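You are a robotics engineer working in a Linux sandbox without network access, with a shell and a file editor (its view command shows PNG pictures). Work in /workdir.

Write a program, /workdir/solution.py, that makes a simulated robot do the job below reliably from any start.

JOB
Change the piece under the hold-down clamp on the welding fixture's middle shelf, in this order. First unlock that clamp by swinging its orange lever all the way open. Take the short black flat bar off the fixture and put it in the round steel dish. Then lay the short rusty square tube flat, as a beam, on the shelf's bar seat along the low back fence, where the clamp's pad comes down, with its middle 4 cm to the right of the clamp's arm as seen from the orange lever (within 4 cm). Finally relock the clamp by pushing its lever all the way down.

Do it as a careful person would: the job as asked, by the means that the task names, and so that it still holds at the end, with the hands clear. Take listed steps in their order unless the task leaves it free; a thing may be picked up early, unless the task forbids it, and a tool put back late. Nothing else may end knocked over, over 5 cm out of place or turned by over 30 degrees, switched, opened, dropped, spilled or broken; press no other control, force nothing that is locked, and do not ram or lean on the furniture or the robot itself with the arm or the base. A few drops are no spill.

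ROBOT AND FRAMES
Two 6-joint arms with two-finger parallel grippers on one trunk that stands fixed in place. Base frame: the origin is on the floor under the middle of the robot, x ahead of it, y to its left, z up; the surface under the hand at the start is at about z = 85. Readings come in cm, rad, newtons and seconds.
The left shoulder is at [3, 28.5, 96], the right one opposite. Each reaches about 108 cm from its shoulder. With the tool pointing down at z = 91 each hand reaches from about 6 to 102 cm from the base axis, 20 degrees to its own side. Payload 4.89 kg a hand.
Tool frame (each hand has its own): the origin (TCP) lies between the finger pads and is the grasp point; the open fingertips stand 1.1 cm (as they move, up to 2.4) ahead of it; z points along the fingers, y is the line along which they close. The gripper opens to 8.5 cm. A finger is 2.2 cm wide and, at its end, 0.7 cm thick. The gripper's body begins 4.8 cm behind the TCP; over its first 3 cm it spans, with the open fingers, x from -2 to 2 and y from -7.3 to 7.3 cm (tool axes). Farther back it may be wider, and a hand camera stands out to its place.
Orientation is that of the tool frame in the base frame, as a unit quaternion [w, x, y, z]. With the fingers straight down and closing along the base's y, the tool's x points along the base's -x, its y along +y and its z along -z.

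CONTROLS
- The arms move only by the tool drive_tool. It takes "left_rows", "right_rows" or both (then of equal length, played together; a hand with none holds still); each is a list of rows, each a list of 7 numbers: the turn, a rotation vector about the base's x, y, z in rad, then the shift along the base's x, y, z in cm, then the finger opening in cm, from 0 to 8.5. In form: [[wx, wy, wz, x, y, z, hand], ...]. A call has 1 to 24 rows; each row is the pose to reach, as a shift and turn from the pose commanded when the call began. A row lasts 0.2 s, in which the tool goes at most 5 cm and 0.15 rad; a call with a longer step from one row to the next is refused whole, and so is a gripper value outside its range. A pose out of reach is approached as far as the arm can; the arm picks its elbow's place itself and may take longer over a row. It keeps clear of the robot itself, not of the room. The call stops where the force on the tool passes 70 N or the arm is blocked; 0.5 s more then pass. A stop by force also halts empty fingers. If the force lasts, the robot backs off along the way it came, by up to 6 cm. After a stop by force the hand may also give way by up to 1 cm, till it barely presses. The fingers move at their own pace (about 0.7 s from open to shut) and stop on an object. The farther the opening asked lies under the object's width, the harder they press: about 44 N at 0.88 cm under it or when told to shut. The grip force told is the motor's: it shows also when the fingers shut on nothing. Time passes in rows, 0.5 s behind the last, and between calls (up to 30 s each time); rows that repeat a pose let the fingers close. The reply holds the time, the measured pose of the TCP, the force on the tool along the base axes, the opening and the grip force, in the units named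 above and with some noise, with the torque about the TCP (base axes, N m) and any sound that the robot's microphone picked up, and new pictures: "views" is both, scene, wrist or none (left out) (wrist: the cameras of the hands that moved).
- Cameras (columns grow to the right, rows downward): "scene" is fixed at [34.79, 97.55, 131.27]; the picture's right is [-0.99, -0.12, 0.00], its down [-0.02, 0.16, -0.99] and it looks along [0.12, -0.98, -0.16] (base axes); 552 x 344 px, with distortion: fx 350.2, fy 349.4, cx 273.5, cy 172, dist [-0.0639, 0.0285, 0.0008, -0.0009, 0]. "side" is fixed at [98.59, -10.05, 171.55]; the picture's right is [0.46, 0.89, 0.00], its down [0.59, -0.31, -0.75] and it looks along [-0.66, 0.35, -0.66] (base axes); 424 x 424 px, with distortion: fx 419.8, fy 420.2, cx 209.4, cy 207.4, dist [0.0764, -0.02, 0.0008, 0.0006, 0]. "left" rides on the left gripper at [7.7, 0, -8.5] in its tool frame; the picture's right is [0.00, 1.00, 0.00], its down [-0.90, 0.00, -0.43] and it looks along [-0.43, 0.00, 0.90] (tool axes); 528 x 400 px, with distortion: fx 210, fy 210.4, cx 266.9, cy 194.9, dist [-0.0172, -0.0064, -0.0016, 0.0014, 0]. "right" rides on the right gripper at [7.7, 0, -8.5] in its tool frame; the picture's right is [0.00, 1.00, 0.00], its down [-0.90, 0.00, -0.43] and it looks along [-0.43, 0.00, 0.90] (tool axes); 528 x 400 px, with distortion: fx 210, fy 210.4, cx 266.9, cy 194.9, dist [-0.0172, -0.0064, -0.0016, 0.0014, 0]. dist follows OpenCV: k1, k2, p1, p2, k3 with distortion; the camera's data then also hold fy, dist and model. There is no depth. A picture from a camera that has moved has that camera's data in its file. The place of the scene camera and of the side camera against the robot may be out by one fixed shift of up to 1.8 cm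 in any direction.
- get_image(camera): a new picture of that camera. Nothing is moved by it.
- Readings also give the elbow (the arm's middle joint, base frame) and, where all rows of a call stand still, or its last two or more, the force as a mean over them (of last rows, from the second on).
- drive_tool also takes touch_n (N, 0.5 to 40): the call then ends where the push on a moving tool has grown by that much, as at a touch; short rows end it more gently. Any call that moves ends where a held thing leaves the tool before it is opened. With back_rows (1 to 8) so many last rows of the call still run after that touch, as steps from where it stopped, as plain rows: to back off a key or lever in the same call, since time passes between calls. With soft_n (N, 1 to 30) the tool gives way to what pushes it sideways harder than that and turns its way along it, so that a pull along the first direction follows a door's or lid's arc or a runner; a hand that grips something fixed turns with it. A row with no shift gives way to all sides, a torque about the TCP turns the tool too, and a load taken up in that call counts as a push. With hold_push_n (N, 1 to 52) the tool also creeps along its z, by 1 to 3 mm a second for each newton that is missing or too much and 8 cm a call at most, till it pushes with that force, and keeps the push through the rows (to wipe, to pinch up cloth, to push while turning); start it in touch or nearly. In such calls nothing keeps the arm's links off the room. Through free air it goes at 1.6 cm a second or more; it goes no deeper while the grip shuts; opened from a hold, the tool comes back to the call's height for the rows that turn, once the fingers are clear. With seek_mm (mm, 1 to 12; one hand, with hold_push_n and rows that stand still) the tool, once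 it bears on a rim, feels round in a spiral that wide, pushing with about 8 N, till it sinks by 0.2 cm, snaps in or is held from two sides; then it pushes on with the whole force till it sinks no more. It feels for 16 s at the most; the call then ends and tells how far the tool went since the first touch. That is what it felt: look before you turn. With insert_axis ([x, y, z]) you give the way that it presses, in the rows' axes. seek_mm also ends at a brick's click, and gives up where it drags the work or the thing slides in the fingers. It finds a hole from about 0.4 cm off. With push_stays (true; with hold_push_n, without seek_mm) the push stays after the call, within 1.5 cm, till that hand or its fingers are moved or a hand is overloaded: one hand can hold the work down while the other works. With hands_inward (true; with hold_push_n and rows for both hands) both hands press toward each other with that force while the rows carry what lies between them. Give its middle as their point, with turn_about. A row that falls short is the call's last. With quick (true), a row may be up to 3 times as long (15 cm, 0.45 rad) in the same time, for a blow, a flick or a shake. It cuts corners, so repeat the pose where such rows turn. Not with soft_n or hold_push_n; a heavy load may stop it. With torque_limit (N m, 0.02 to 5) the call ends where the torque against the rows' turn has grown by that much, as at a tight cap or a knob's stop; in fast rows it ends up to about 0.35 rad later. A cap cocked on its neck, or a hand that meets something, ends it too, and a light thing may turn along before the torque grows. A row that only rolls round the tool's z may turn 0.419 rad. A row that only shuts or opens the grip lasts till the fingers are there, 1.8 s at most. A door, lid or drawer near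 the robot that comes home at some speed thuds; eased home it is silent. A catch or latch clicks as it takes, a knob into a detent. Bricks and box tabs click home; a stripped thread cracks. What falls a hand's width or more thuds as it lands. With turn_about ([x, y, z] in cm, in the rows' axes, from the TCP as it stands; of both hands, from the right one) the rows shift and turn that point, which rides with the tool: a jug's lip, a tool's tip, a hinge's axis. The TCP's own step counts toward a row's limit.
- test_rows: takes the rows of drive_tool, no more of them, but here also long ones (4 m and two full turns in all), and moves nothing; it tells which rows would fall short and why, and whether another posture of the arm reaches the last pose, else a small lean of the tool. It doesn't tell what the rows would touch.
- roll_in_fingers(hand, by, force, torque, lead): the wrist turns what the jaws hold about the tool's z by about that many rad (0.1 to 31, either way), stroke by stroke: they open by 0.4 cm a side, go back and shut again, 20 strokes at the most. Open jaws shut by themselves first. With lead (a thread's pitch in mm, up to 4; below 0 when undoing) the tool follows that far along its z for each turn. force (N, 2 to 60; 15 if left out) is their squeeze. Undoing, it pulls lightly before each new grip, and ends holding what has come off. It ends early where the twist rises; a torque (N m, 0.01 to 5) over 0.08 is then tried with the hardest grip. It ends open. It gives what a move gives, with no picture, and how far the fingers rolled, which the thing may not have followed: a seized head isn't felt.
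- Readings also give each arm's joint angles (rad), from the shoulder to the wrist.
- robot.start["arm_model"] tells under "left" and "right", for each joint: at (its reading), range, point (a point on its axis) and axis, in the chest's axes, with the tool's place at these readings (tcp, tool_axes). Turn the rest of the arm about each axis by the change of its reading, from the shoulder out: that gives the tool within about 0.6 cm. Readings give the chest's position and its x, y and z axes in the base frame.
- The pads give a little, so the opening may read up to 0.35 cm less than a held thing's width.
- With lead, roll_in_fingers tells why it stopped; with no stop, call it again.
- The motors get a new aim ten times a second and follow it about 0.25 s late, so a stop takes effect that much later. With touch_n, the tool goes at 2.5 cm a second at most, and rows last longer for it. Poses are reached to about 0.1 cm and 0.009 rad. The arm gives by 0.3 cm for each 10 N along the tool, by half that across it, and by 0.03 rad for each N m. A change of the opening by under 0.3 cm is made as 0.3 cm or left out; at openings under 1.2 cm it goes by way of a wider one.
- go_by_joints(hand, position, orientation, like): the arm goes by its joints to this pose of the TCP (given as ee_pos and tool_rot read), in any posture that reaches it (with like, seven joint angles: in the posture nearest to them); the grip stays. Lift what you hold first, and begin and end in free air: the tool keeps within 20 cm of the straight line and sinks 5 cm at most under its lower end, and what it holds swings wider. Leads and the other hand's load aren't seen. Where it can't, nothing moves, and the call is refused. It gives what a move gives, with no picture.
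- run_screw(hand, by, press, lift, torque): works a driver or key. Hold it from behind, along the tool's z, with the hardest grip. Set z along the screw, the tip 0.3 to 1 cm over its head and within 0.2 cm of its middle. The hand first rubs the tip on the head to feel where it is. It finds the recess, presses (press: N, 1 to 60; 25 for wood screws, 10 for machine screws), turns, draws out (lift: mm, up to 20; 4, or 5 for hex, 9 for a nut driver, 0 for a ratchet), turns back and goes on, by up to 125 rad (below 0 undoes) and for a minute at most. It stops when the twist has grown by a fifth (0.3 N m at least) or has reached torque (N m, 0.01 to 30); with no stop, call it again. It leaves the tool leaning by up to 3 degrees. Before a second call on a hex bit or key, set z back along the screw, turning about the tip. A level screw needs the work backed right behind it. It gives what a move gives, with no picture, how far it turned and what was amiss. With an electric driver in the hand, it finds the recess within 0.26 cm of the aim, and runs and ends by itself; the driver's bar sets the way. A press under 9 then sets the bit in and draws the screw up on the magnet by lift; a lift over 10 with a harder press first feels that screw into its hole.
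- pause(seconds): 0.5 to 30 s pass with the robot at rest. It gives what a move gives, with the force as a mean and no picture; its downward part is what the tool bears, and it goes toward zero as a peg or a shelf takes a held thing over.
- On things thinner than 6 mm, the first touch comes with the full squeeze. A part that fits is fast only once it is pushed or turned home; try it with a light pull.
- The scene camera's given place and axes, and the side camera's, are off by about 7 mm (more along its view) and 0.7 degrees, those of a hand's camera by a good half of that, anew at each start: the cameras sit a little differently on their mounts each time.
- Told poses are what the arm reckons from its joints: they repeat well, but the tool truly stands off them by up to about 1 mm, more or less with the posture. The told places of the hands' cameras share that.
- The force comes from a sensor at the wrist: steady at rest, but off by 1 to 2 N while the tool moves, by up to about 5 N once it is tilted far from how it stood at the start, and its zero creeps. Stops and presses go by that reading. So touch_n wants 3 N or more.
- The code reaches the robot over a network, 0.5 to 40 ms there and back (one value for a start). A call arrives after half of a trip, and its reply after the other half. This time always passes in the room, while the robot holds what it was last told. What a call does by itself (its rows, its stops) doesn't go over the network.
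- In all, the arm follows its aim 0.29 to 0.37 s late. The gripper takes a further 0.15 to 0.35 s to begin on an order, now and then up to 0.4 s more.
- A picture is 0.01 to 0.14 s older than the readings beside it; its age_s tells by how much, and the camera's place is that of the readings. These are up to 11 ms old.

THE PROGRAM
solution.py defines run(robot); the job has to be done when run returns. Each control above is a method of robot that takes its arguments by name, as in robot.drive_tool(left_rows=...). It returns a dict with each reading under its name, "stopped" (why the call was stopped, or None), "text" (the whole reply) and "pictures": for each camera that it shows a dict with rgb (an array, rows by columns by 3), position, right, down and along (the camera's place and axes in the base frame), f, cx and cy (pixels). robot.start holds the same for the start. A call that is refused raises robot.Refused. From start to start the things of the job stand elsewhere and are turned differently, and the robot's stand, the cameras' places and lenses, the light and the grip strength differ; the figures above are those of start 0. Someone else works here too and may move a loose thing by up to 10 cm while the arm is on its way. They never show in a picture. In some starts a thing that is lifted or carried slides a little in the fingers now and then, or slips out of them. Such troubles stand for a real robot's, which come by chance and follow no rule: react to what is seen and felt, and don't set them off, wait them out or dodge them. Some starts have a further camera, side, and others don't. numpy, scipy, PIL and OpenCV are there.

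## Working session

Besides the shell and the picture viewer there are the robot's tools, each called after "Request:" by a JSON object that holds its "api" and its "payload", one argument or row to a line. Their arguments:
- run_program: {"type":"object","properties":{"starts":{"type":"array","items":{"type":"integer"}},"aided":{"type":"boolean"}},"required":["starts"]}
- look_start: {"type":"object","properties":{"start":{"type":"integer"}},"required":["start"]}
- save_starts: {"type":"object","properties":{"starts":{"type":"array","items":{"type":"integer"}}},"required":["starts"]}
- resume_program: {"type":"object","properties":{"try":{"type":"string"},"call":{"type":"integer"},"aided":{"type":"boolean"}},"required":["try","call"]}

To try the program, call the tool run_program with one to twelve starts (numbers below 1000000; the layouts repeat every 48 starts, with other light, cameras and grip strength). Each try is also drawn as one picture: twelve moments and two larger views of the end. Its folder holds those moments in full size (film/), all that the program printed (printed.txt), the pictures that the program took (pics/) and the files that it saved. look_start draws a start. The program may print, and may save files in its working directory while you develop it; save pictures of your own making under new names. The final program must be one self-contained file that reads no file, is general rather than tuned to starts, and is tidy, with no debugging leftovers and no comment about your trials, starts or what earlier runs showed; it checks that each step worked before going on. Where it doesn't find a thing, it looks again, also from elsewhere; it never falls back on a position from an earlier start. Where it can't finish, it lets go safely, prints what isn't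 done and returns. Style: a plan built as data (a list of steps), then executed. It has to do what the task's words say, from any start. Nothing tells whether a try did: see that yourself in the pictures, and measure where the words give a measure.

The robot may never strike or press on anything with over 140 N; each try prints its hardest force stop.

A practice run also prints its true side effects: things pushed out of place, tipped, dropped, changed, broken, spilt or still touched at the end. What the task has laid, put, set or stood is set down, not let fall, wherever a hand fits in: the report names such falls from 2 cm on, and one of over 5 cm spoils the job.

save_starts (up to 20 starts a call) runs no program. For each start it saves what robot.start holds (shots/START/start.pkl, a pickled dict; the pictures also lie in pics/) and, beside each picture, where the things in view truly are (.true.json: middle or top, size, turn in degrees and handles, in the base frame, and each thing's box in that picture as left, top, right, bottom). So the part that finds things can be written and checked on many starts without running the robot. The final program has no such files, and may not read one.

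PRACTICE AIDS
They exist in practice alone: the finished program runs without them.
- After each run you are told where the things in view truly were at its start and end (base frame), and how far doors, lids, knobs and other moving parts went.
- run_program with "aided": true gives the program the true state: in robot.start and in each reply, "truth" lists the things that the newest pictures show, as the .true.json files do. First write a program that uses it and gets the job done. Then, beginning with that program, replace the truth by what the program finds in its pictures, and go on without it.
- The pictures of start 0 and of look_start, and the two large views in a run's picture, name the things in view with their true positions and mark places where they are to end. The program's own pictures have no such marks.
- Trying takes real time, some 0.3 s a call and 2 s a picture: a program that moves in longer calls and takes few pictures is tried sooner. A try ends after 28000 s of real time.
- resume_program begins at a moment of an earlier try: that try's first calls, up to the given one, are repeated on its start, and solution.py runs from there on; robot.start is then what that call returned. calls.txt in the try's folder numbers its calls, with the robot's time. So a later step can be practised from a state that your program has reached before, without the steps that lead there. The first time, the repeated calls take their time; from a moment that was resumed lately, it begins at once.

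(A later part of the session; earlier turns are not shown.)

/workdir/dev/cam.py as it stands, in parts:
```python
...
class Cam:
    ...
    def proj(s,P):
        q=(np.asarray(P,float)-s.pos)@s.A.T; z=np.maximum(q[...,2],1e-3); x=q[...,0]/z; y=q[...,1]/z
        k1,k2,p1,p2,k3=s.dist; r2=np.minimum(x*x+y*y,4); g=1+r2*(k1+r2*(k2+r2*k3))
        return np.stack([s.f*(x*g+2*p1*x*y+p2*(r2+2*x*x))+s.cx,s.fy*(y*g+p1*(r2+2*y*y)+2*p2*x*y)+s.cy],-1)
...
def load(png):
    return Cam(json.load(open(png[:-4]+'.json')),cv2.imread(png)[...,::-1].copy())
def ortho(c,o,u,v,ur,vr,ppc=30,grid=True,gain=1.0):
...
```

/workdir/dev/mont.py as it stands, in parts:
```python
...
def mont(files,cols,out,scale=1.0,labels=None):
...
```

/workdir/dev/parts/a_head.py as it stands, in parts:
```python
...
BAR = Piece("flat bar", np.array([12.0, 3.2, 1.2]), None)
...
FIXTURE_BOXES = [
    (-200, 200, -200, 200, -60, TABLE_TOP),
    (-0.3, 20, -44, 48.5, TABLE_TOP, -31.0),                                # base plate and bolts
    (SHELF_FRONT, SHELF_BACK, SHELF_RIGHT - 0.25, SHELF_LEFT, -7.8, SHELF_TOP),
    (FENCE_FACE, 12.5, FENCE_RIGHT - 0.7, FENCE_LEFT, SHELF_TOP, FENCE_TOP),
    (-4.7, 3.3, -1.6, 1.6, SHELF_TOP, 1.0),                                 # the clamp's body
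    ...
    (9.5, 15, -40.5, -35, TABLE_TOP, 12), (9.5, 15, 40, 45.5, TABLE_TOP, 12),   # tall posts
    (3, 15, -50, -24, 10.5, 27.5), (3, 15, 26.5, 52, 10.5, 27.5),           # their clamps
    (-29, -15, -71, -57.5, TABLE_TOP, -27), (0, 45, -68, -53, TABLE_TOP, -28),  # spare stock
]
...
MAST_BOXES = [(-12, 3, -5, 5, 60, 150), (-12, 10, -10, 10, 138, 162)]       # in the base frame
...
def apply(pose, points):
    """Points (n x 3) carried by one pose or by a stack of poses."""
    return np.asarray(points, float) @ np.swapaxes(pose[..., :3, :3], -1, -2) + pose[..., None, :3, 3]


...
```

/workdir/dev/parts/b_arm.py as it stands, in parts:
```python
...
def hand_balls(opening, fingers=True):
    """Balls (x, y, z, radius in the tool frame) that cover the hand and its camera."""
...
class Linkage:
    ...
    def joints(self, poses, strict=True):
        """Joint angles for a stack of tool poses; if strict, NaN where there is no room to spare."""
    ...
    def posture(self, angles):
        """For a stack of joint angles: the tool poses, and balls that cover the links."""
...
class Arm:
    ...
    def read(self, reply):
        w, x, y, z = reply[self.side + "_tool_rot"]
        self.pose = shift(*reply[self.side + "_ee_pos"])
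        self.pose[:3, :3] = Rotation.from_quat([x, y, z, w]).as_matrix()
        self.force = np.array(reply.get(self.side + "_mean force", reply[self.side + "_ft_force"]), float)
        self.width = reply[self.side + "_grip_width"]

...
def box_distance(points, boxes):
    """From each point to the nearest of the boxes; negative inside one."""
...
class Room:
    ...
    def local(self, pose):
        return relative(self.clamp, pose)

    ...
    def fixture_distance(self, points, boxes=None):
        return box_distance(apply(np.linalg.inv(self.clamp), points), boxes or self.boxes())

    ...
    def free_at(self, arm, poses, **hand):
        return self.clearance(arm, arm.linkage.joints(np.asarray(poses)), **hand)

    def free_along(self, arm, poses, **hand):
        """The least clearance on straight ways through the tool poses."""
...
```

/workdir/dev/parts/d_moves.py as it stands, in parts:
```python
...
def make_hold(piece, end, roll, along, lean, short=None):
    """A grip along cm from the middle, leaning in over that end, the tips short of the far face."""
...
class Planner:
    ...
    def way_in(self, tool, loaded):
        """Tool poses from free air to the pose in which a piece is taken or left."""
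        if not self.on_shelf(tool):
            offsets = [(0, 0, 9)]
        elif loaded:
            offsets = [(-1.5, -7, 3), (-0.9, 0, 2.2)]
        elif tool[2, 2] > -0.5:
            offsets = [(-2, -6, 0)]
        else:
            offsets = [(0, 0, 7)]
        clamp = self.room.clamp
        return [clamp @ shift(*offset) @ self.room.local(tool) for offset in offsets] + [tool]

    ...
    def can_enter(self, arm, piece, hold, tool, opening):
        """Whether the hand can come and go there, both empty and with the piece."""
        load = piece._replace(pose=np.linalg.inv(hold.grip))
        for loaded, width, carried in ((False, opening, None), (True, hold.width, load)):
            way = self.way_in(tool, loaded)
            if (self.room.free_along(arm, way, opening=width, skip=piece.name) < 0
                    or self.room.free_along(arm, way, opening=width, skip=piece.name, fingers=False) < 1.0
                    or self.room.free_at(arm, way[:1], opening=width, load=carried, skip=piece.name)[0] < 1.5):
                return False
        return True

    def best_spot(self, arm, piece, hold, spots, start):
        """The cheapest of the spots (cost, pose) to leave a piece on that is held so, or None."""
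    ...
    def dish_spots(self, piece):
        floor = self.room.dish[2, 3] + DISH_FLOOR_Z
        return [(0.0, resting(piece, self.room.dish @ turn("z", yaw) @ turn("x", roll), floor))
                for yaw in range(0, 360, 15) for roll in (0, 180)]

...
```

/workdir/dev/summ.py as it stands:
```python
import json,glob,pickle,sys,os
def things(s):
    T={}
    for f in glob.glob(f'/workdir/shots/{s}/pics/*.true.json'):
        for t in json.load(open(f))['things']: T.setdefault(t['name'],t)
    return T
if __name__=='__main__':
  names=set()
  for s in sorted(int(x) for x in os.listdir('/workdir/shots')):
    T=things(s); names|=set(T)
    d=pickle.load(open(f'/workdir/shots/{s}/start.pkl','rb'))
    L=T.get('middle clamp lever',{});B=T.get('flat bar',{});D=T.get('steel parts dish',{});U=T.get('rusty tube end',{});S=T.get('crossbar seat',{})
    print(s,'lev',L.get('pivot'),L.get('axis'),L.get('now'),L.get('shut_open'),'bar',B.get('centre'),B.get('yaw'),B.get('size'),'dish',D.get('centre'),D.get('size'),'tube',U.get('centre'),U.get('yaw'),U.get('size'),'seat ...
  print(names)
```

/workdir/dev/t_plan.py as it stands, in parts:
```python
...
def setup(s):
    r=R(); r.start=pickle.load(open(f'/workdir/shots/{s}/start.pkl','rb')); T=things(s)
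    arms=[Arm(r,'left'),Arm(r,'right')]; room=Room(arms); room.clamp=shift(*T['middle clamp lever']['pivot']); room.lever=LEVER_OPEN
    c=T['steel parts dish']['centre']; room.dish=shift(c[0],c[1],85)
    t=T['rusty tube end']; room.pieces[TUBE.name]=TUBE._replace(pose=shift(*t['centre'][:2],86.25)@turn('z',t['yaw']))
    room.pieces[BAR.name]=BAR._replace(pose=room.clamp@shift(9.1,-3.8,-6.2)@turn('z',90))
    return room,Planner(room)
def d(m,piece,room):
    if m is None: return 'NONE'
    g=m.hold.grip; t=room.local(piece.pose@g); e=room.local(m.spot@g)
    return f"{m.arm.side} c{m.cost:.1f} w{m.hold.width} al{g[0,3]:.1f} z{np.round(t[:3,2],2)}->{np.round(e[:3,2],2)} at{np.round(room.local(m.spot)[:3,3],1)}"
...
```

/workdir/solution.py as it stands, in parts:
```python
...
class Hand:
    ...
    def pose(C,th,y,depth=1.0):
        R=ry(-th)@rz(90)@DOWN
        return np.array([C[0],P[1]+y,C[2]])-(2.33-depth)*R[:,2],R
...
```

```bash
cd /workdir; cat > /tmp/dbg.py <<'E'
exec(open('/workdir/dev/t_plan.py').read().split("if __name__")[0])
room,P=setup(0); bar=room.pieces[BAR.name]; arm=room.arms[0]
for along in (2.5,3,3.5,4):
  h=make_hold(bar,0,0,along,0); t=bar.pose@h.grip
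  print(along,room.local(t)[:3,3],room.local(t)[:3,0],room.free_at(arm,[t],opening=5.4,fingers=False,skip=bar.name),room.free_at(arm,[t],opening=5.4,skip=bar.name),room.free_at(arm,[t],opening=3.2,skip=bar.name))
  for loaded in (0,1):
    w=P.way_in(t,loaded); print('  ',room.free_along(arm,w,opening=5.4,skip=bar.name),room.free_along(arm,w,opening=5.4,skip=bar.name,fingers=False),room.free_at(arm,w[:1],opening=5.4,skip=bar.name,load=bar._replace(pose=np.linalg.inv(h.grip)) if loaded else None))
  print(P.best_spot(arm,bar,h,P.dish_spots(bar),t))
q=arm.linkage.joints(t[None]); poses,links,rad=arm.linkage.posture(q)
print(np.round(room.fixture_distance(links)[0]-rad,1)); print(np.round(box_distance(links,MAST_BOXES)[0]-rad,1))
E
python /tmp/dbg.py
```

```text
2.5 [ 9.1        -6.3        -4.26754518] [-2.22044605e-16 -1.00000000e+00 -1.22464680e-16] [0.44164908] [-0.35338888] [-0.77537874]
   -0.3533888816833497 0.44164907932281494 [2.47348704]
   -0.3533888816833497 -0.1961597204208374 [0.52675271]
Move(cost=np.float64(1.0069762932347257), arm=<__main__.Arm object at 0x7f44ef7a2f90>, hold=Hold(cost=1.5, grip=array([[-1.00000000e+00,  0.00000000e+00,  1.22464680e-16,
        -2.50000000e+00],
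       [ 0.00000000e+00,  1.00000000e+00,  0.00000000e+00,
         0.00000000e+00],
       [-1.22464680e-16,  0.00000000e+00, -1.00000000e+00,
         1.93245482e+00],
       [ 0.00000000e+00,  0.00000000e+00,  0.00000000e+00,
         1.00000000e+00]]), width=np.float64(3.2)), spot=array([[-0.25881905, -0.96592583,  0.        , 38.        ],
       [ 0.96592583, -0.25881905,  0.        , -7.2       ],
       [ 0.        ,  0.        ,  1.        , 85.8       ],
       [ 0.        ,  0.        ,  0.        ,  1.        ]]))
3 [ 9.1        -6.8        -4.26754518] [-2.22044605e-16 -1.00000000e+00 -1.22464680e-16] [0.7627418] [0.01370373] [-0.28470514]
   0.01370372772216788 0.7627418041229248 [2.51741686]
   0.01370372772216788 0.16668939590454102 [0.1666894]
Move(cost=np.float64(1.0389820104358143), arm=<__main__.Arm object at 0x7f44ef7a2f90>, hold=Hold(cost=1.7999999999999998, grip=array([[-1.00000000e+00,  0.00000000e+00,  1.22464680e-16,
        -3.00000000e+00],
       [ 0.00000000e+00,  1.00000000e+00,  0.00000000e+00,
         0.00000000e+00],
       [-1.22464680e-16,  0.00000000e+00, -1.00000000e+00,
         1.93245482e+00],
       [ 0.00000000e+00,  0.00000000e+00,  0.00000000e+00,
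         1.00000000e+00]]), width=np.float64(3.2)), spot=array([[ 2.22044605e-16, -1.00000000e+00,  0.00000000e+00,
         3.80000000e+01],
       [ 1.00000000e+00,  2.22044605e-16,  0.00000000e+00,
        -7.20000000e+00],
       [ 0.00000000e+00,  0.00000000e+00,  1.00000000e+00,
         8.58000000e+01],
       [ 0.00000000e+00,  0.00000000e+00,  0.00000000e+00,
         1.00000000e+00]]))
3.5 [ 9.1        -7.3        -4.26754518] [-2.22044605e-16 -1.00000000e+00 -1.22464680e-16] [1.14007592] [0.43814626] [0.15]
   0.4381462574005126 1.140075922012329 [2.64534297]
   -0.14177322387695312 -0.14177322387695312 [-0.14177322]
Move(cost=np.float64(1.0775855203148064), arm=<__main__.Arm object at 0x7f44ef7a2f90>, hold=Hold(cost=2.1, grip=array([[-1.00000000e+00,  0.00000000e+00,  1.22464680e-16,
        -3.50000000e+00],
       [ 0.00000000e+00,  1.00000000e+00,  0.00000000e+00,
         0.00000000e+00],
       [-1.22464680e-16,  0.00000000e+00, -1.00000000e+00,
         1.93245482e+00],
       [ 0.00000000e+00,  0.00000000e+00,  0.00000000e+00,
         1.00000000e+00]]), width=np.float64(3.2)), spot=array([[-0.25881905, -0.96592583,  0.        , 38.        ],
       [ 0.96592583, -0.25881905,  0.        , -7.2       ],
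       [ 0.        ,  0.        ,  1.        , 85.8       ],
       [ 0.        ,  0.        ,  0.        ,  1.        ]]))
4 [ 9.1        -7.8        -4.26754518] [-2.22044605e-16 -1.00000000e+00 -1.22464680e-16] [1.55286765] [0.47348728] [0.15]
   0.47348728179931643 1.5528676509857178 [2.84719863]
   -0.37603330612182617 -0.37603330612182617 [-0.37603331]
Move(cost=np.float64(1.1112440049059853), arm=<__main__.Arm object at 0x7f44ef7a2f90>, hold=Hold(cost=2.4, grip=array([[-1.00000000e+00,  0.00000000e+00,  1.22464680e-16,
        -4.00000000e+00],
       [ 0.00000000e+00,  1.00000000e+00,  0.00000000e+00,
         0.00000000e+00],
       [-1.22464680e-16,  0.00000000e+00, -1.00000000e+00,
         1.93245482e+00],
       [ 0.00000000e+00,  0.00000000e+00,  0.00000000e+00,
         1.00000000e+00]]), width=np.float64(3.2)), spot=array([[ 2.22044605e-16, -1.00000000e+00,  0.00000000e+00,
         3.80000000e+01],
       [ 1.00000000e+00,  2.22044605e-16,  0.00000000e+00,
        -7.20000000e+00],
       [ 0.00000000e+00,  0.00000000e+00,  1.00000000e+00,
         8.58000000e+01],
       [ 0.00000000e+00,  0.00000000e+00,  0.00000000e+00,
         1.00000000e+00]]))
[ 4.8  4.8  4.8  5.7 11.4 17.  22.7 28.3 27.6 25.4 23.9 23.7 23.4 24.4
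 26.7 24.  21.4 18.9 16.5 14.4 12.4 10.9  9.8  9.3  8.9  8.8  8.7  8.5
  9.3  7.9  7.   6.7  6.8  7.4  7.3  7.6  7.9  8.4  9.1 10.5  8.4  6.4
  4.7  3.4]
[30.9 24.2 17.5 18.4 17.9 17.5 17.3 17.3 15.7 12.4 10.8  9.6 15.4 21.4
 25.1 25.5 26.1 27.1 28.3 29.8 31.4 33.2 35.2 37.3 39.5 41.8 44.1 46.6
 47.5 45.8 44.3 42.8 41.5 40.4 39.4 42.2 45.1 47.9 50.8 49.8 49.8 49.8
 50.  50.3]
```

```bash
cd /workdir; cat > /tmp/v.py <<'E'
import sys; sys.path.insert(0,'dev')
from cam import *; from summ import things; from mont import mont
import glob
ims=[]
for s in (3,6,18):
    T=things(s); P=np.array(T['middle clamp lever']['pivot'])
    for k,v in T.items():
        if 'right' in k: print(s,k,{a:(np.round(np.array(b)-P,1).tolist() if a in('centre','pivot','handles') else b) for a,b in v.items() if a in('centre','pivot','handles','now')})
    for c in ('side','right','scene'):
        f=f'shots/{s}/pics/000_{c}.png'
        try: ims.append(cv2.imread(f)); assert ims[-1] is not None
        except: ims.pop()
mont(ims,3,'dev/m1.png')
E
python /tmp/v.py; ls runs/00[567]*/pics/*.png
```

```text
runs/005_start0/pics/000_left.png
runs/005_start0/pics/000_right.png
runs/005_start0/pics/000_scene.png
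runs/005_start0/pics/000_side.png
runs/005_start0/pics/006_left.png
runs/005_start0/pics/013_scene.png
runs/005_start0/pics/020_scene.png
runs/005_start0/pics/027_scene.png
runs/005_start0/pics/030_scene.png
runs/005_start0/pics/032_left.png
runs/005_start0/pics/033_side.png
runs/005_start0/pics/035_left.png
runs/006_start3/pics/000_left.png
runs/006_start3/pics/000_right.png
runs/006_start3/pics/000_scene.png
runs/006_start3/pics/000_side.png
runs/006_start3/pics/036_right.png
runs/007_start3/pics/041_right.png
runs/007_start3/pics/042_left.png
runs/007_start3/pics/048_right.png
runs/007_start3/pics/049_left.png
runs/007_start3/pics/052_right.png
runs/007_start3/pics/054_right.png
runs/007_start3/pics/057_right.png
runs/007_start3/pics/062_right.png
runs/007_start3/pics/063_left.png
runs/007_start3/pics/065_right.png
runs/007_start3/pics/068_right.png
runs/007_start3/pics/069_left.png
```

View /workdir/dev/m1.png

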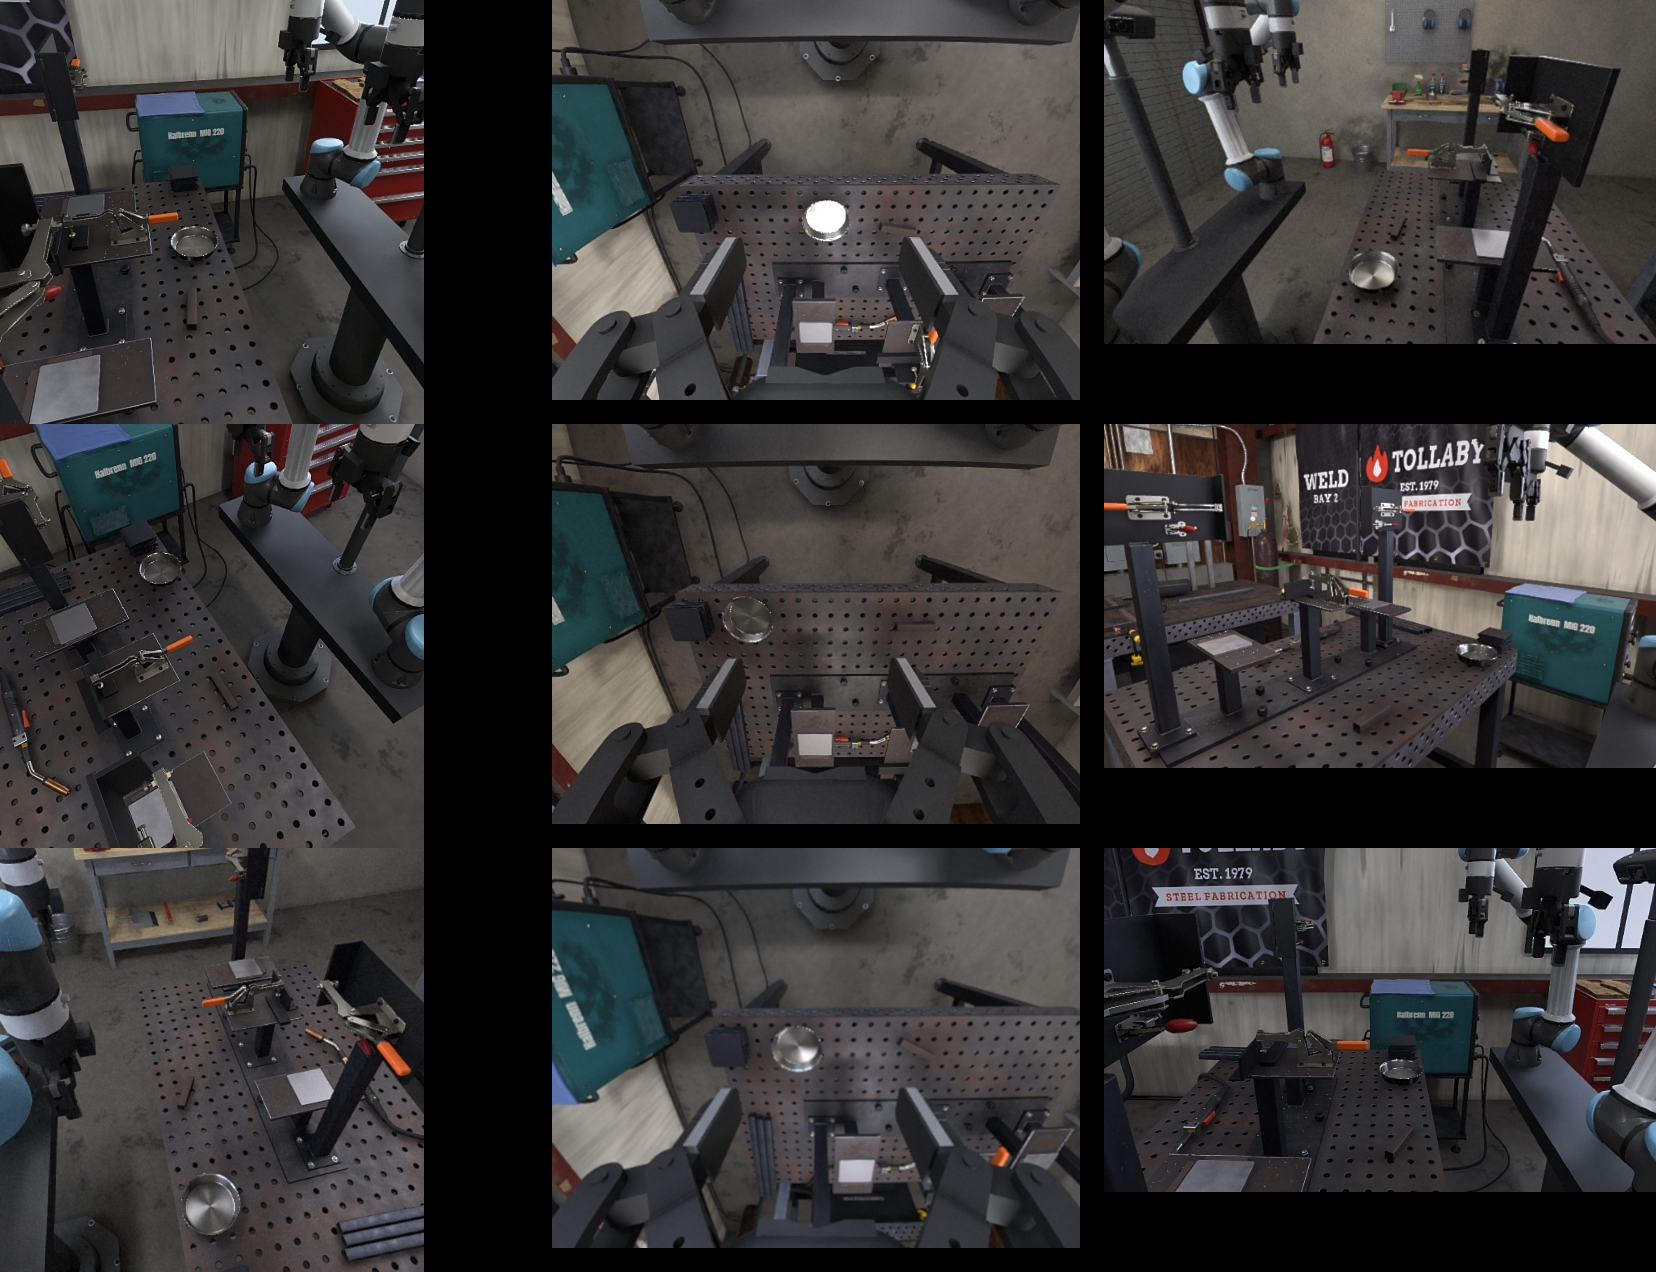

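```bash
cd /workdir; cat > dev/boxes.py <<'E'
import sys; sys.path.insert(0,'/workdir/dev')
from cam import *; from summ import things; from mont import mont
exec(open('/workdir/dev/parts/a_head.py').read())
def draw(c,P,boxes,k=2):
    im=cv2.resize(c.rgb[...,::-1],None,fx=k,fy=k,interpolation=cv2.INTER_CUBIC); im=(255*(im/255.)**0.7).astype(np.uint8)
    for b in boxes:
        C=np.array(list(itertools.product(b[0:2],b[2:4],b[4:6])))+P
        for i in range(8):
            for j in range(i):
                if (i^j) in(1,2,4):
                    pts=np.linspace(C[i],C[j],10)
                    if ((pts-c.pos)@c.A[2]).min()<3: continue
                    cv2.polylines(im,[((c.proj(pts)+.5)*k).astype(np.int32)],False,(0,255,0),1)
    return im
if __name__=='__main__':
  ims=[]
  for s,cn in ((3,'scene'),(6,'scene'),(18,'side'),(18,'scene')):
    P=np.array(things(s)['middle clamp lever']['pivot'])
    ims.append(draw(load(f'shots/{s}/pics/000_{cn}.png'),P,FIXTURE_BOXES[1:],1.6))
  mont(ims,2,'dev/m1.png')
E
python dev/boxes.py; python - <<'E'
import sys; sys.path.insert(0,'/workdir/dev')
from summ import things; import numpy as np
for s in range(48):
    T=things(s); P=np.array(T['middle clamp lever']['pivot'])
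    if s in(0,3,6,18,1,2):
      for k,v in T.items():
        if 'right' in k or 'left' in k: print(s,k,{a:(np.round(np.array(b)-P,1).tolist() if a in('centre','pivot','handles') else b) for a,b in v.items() if a in('centre','pivot','handles','now')})
E
```

```text
0 right clamp bar {'centre': [6.4, -29.8, 19.6], 'pivot': [7.0, -34.3, 19.6], 'now': 0.0}
0 right push clamp lever {'centre': [9.8, -37.4, 14.4], 'handles': [[9.6, -38.2, 14.4]], 'pivot': [10.7, -33.7, 14.4], 'now': 0.0}
0 left clamp bar {'centre': [6.4, 32.4, 19.0], 'pivot': [7.0, 36.9, 19.0], 'now': 0.0}
0 left push clamp lever {'centre': [7.2, 34.8, 14.5], 'handles': [[6.4, 34.6, 14.5]], 'pivot': [10.7, 36.3, 14.5], 'now': 98.0}
1 right clamp bar {'centre': [6.4, -29.8, 19.6], 'pivot': [7.0, -34.3, 19.6], 'now': 0.0}
1 right push clamp plunger {'centre': [11.2, -29.4, 14.4], 'now': 0.0}
1 right push clamp lever {'centre': [9.8, -37.4, 14.4], 'handles': [[9.6, -38.2, 14.4]], 'pivot': [10.7, -33.7, 14.4], 'now': 0.0}
1 right clamp lever {'centre': [8.0, -43.3, 19.6], 'handles': [[8.3, -45.7, 19.6]], 'pivot': [5.6, -36.2, 19.6], 'now': -0.0}
1 left clamp bar {'centre': [6.4, 32.4, 19.0], 'pivot': [7.0, 36.9, 19.0], 'now': 0.0}
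1 left push clamp lever {'centre': [7.2, 34.8, 14.5], 'handles': [[6.4, 34.6, 14.5]], 'pivot': [10.7, 36.3, 14.5], 'now': 98.0}
1 left push clamp plunger {'centre': [11.2, 33.2, 14.5], 'now': 1.21}
2 right clamp bar {'centre': [6.4, -29.8, 19.6], 'pivot': [7.0, -34.3, 19.6], 'now': 0.0}
2 right push clamp lever {'centre': [9.8, -37.4, 14.4], 'handles': [[9.6, -38.2, 14.4]], 'pivot': [10.7, -33.7, 14.4], 'now': 0.0}
2 left clamp bar {'centre': [6.4, 32.4, 19.0], 'pivot': [7.0, 36.9, 19.0], 'now': 0.0}
```

View /workdir/dev/m1.png

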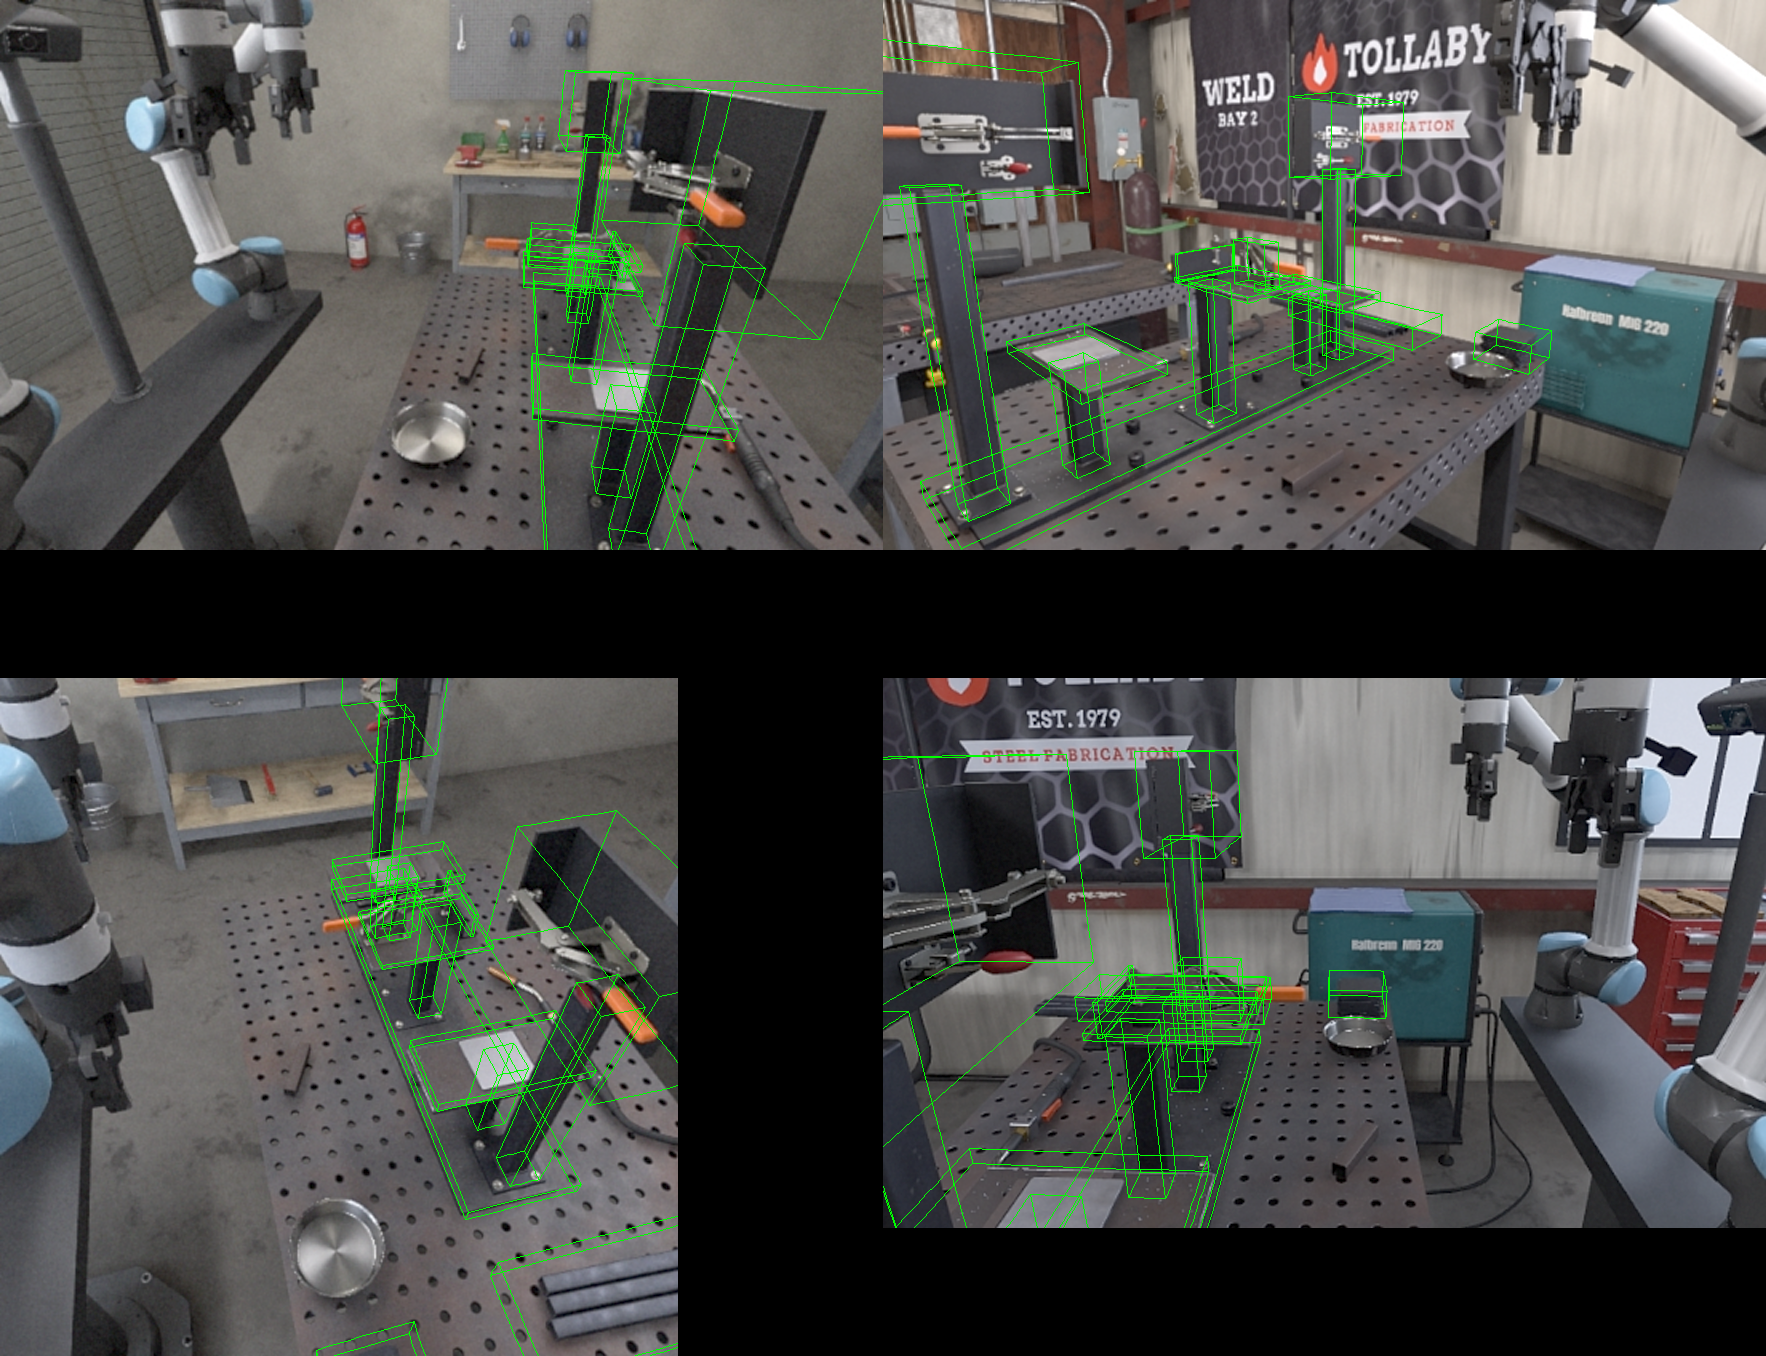

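```bash
cd /workdir; python - <<'E'
p='dev/parts/a_head.py'; s=open(p).read()
s=s.replace('''    (3, 15, -50, -24, 10.5, 27.5), (3, 15, 26.5, 52, 10.5, 27.5),           # their clamps
''','''    (7.5, 15, -50, -24, 11, 27), (7.5, 15, 26.5, 52, 11, 27),               # their heads
    (3.5, 8, -50, -24.5, 17, 22), (3, 8, 27, 52, 12.5, 22),                 # and clamps
''')
open(p,'w').write(s)
p='dev/parts/d_moves.py'; s=open(p).read()
s=s.replace("[(-1.5, -7, 3), (-0.9, 0, 2.2)]","[(-3.5, -6, 2.2), (-0.9, 0, 2.0)]").replace("skip=piece.name)[0] < 1.5","skip=piece.name)[0] < 1.0")
open(p,'w').write(s)
E
python dev/t_plan.py 0 2 11 13 5 3 37 17
```

```text
# 0 [54.9 18.8]
  bar->dish left c4.7 w3.2 al-4.0 z[ 0.  0. -1.]->[ 0.  0. -1.] at[-16.9 -26.  -33.3] 0.3s
  tube->seat left c3.7 w2.5 al3.0 z[ 0.  0. -1.]->[ 0.  0. -1.] at[10.5 -4.  -5.5] 1.5s
# 2 [64.9 23.8]
  bar->dish left c4.8 w3.2 al-4.0 z[ 0.  0. -1.]->[ 0.  0. -1.] at[-19.8 -42.4 -33.3] 0.2s
  tube->seat left c3.8 w2.5 al-3.0 z[ 0. -0. -1.]->[ 0.  0. -1.] at[10.5 -4.  -5.5] 0.7s
# 11 [69.9 18.8]
  bar->dish NONE 0.2s
  bar->table NONE 0.5s
  slide left c0.0 w1.2 al-6.9 z[0.9  0.44 0.  ]->[0.9  0.44 0.  ] at[ 9.1 -6.8 -6.2] 0.8s
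  bar->table left c6.9 w1.2 al-5.0 z[0.94 0.34 0.  ]->[ 0.57 -0.09 -0.81] at[-19.  -18.  -32.4] 1.6s
  bar->dish left c1.0 w3.2 al0.0 z[ 0.  0. -1.]->[ 0.  0. -1.] at[-21.1 -46.7 -33.3] 2.0s
  tube->seat NONE 2.7s
# 13 [69.9  8.8]
  bar->dish NONE 0.1s
  bar->table NONE 0.2s
  slide right c0.0 w1.2 al-6.9 z[0.9  0.44 0.  ]->[0.9  0.44 0.  ] at[ 9.1 -6.8 -6.2] 0.7s
  bar->table left c8.6 w1.2 al-5.0 z[0.94 0.34 0.  ]->[ 0.09  0.57 -0.81] at[-19.   24.  -32.4] 0.8s
  bar->dish left c1.1 w3.2 al0.0 z[-0.  0. -1.]->[-0.  0. -1.] at[-20.  -18.1 -33.3] 1.2s
  tube->seat right c17.2 w2.5 al-5.0 z[ 0.5   0.   -0.87]->[0.87 0.5  0.  ] at[10.5 -6.2 -5.5] 1.8s
  slide right c0.0 w2.5 al-6.6 z[0.9  0.44 0.  ]->[0.9  0.44 0.  ] at[10.5 -4.2 -5.5] 2.2s
# 5 [74.9 13.8]
  bar->dish NONE 0.1s
  bar->table NONE 0.1s
  slide left c0.0 w1.2 al-6.9 z[0.9  0.44 0.  ]->[0.9  0.44 0.  ] at[ 9.1 -6.8 -6.2] 0.4s
  bar->table left c6.7 w1.2 al-5.0 z[0.94 0.34 0.  ]->[-0.09  0.57 -0.81] at[-19.  -12.  -32.4] 0.7s
  bar->dish left c2.8 w3.2 al-2.5 z[ 0.  0. -1.]->[ 0. -0. -1.] at[-16.4 -45.8 -33.3] 1.3s
  tube->seat NONE 1.8s
# 3 [84.9 13.8]
  bar->dish NONE 0.1s
  bar->table NONE 0.1s
  slide right c0.0 w1.2 al-6.9 z[0.9  0.44 0.  ]->[0.9  0.44 0.  ] at[ 9.1 -6.8 -6.2] 0.6s
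  bar->table left c8.1 w1.2 al-5.0 z[0.94 0.34 0.  ]->[ 0.09  0.57 -0.81] at[-19.   24.  -32.4] 0.7s
  bar->dish left c1.1 w3.2 al0.0 z[-0.  0. -1.]->[-0.  0. -1.] at[-19.5 -23.  -33.3] 1.0s
  tube->seat NONE 1.6s
# 37 [49.9  8.8]
  bar->dish left c4.8 w3.2 al-4.0 z[ 0.  0. -1.]->[ 0.  0. -1.] at[-22.3 -23.8 -33.3] 0.2s
  tube->seat left c3.8 w2.5 al-3.0 z[ 0.  0. -1.]->[ 0.  0. -1.] at[10.5 -4.  -5.5] 1.3s
# 17 [49.9 23.8]
  bar->dish left c5.3 w3.2 al-4.5 z[ 0.  0. -1.]->[ 0. -0. -1.] at[-23.4 -48.2 -33.3] 0.3s
  tube->seat left c4.9 w2.5 al3.0 z[ 0.  0. -1.]->[ 0.  0. -1.] at[10.5 -4.  -5.5] 1.1s
```

```bash
cd /workdir; cat > /tmp/v.py <<'E'
exec(open('/workdir/dev/t_plan.py').read().split("if __name__")[0])
from cam import *; from mont import mont
ims=[]
for s in range(48):
    room,P=setup(s); arm=room.arms[0]
    for cn in ('scene','side'):
        try: c=load(f'/workdir/shots/{s}/pics/000_{cn}.png')
        except: continue
        for arm in room.arms:
            pt=apply(arm.pose,[(0,0,-9)])[0]; d=pt-c.pos; D=np.linalg.norm(d); uv=c.proj(pt)
            if abs(d[0])/D<0.2 and 60<uv[0]<c.rgb.shape[1]-60 and 60<uv[1]<c.rgb.shape[0]-50 and D<95 and abs(d[2])/D<0.3:
                im=ortho(c,pt,(1,0,0),(0,0,-1),(-13,10),(-12,12),20,False,2.0)
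                for b in hand_balls(8.5):
                    if abs(b[1])<1 or b[1]>0: cv2.circle(im,(int((13-b[0])*20),int((12+b[2]+9)*20)),int(b[3]*20),(0,255,0),1)
                ims.append(im); print(s,cn,arm.side,D)
mont(ims[:6],3,'/workdir/dev/m1.png')
E
python /tmp/v.py
```

```text
9 scene left 94.00350424723739
14 side right 60.89681847190378
```

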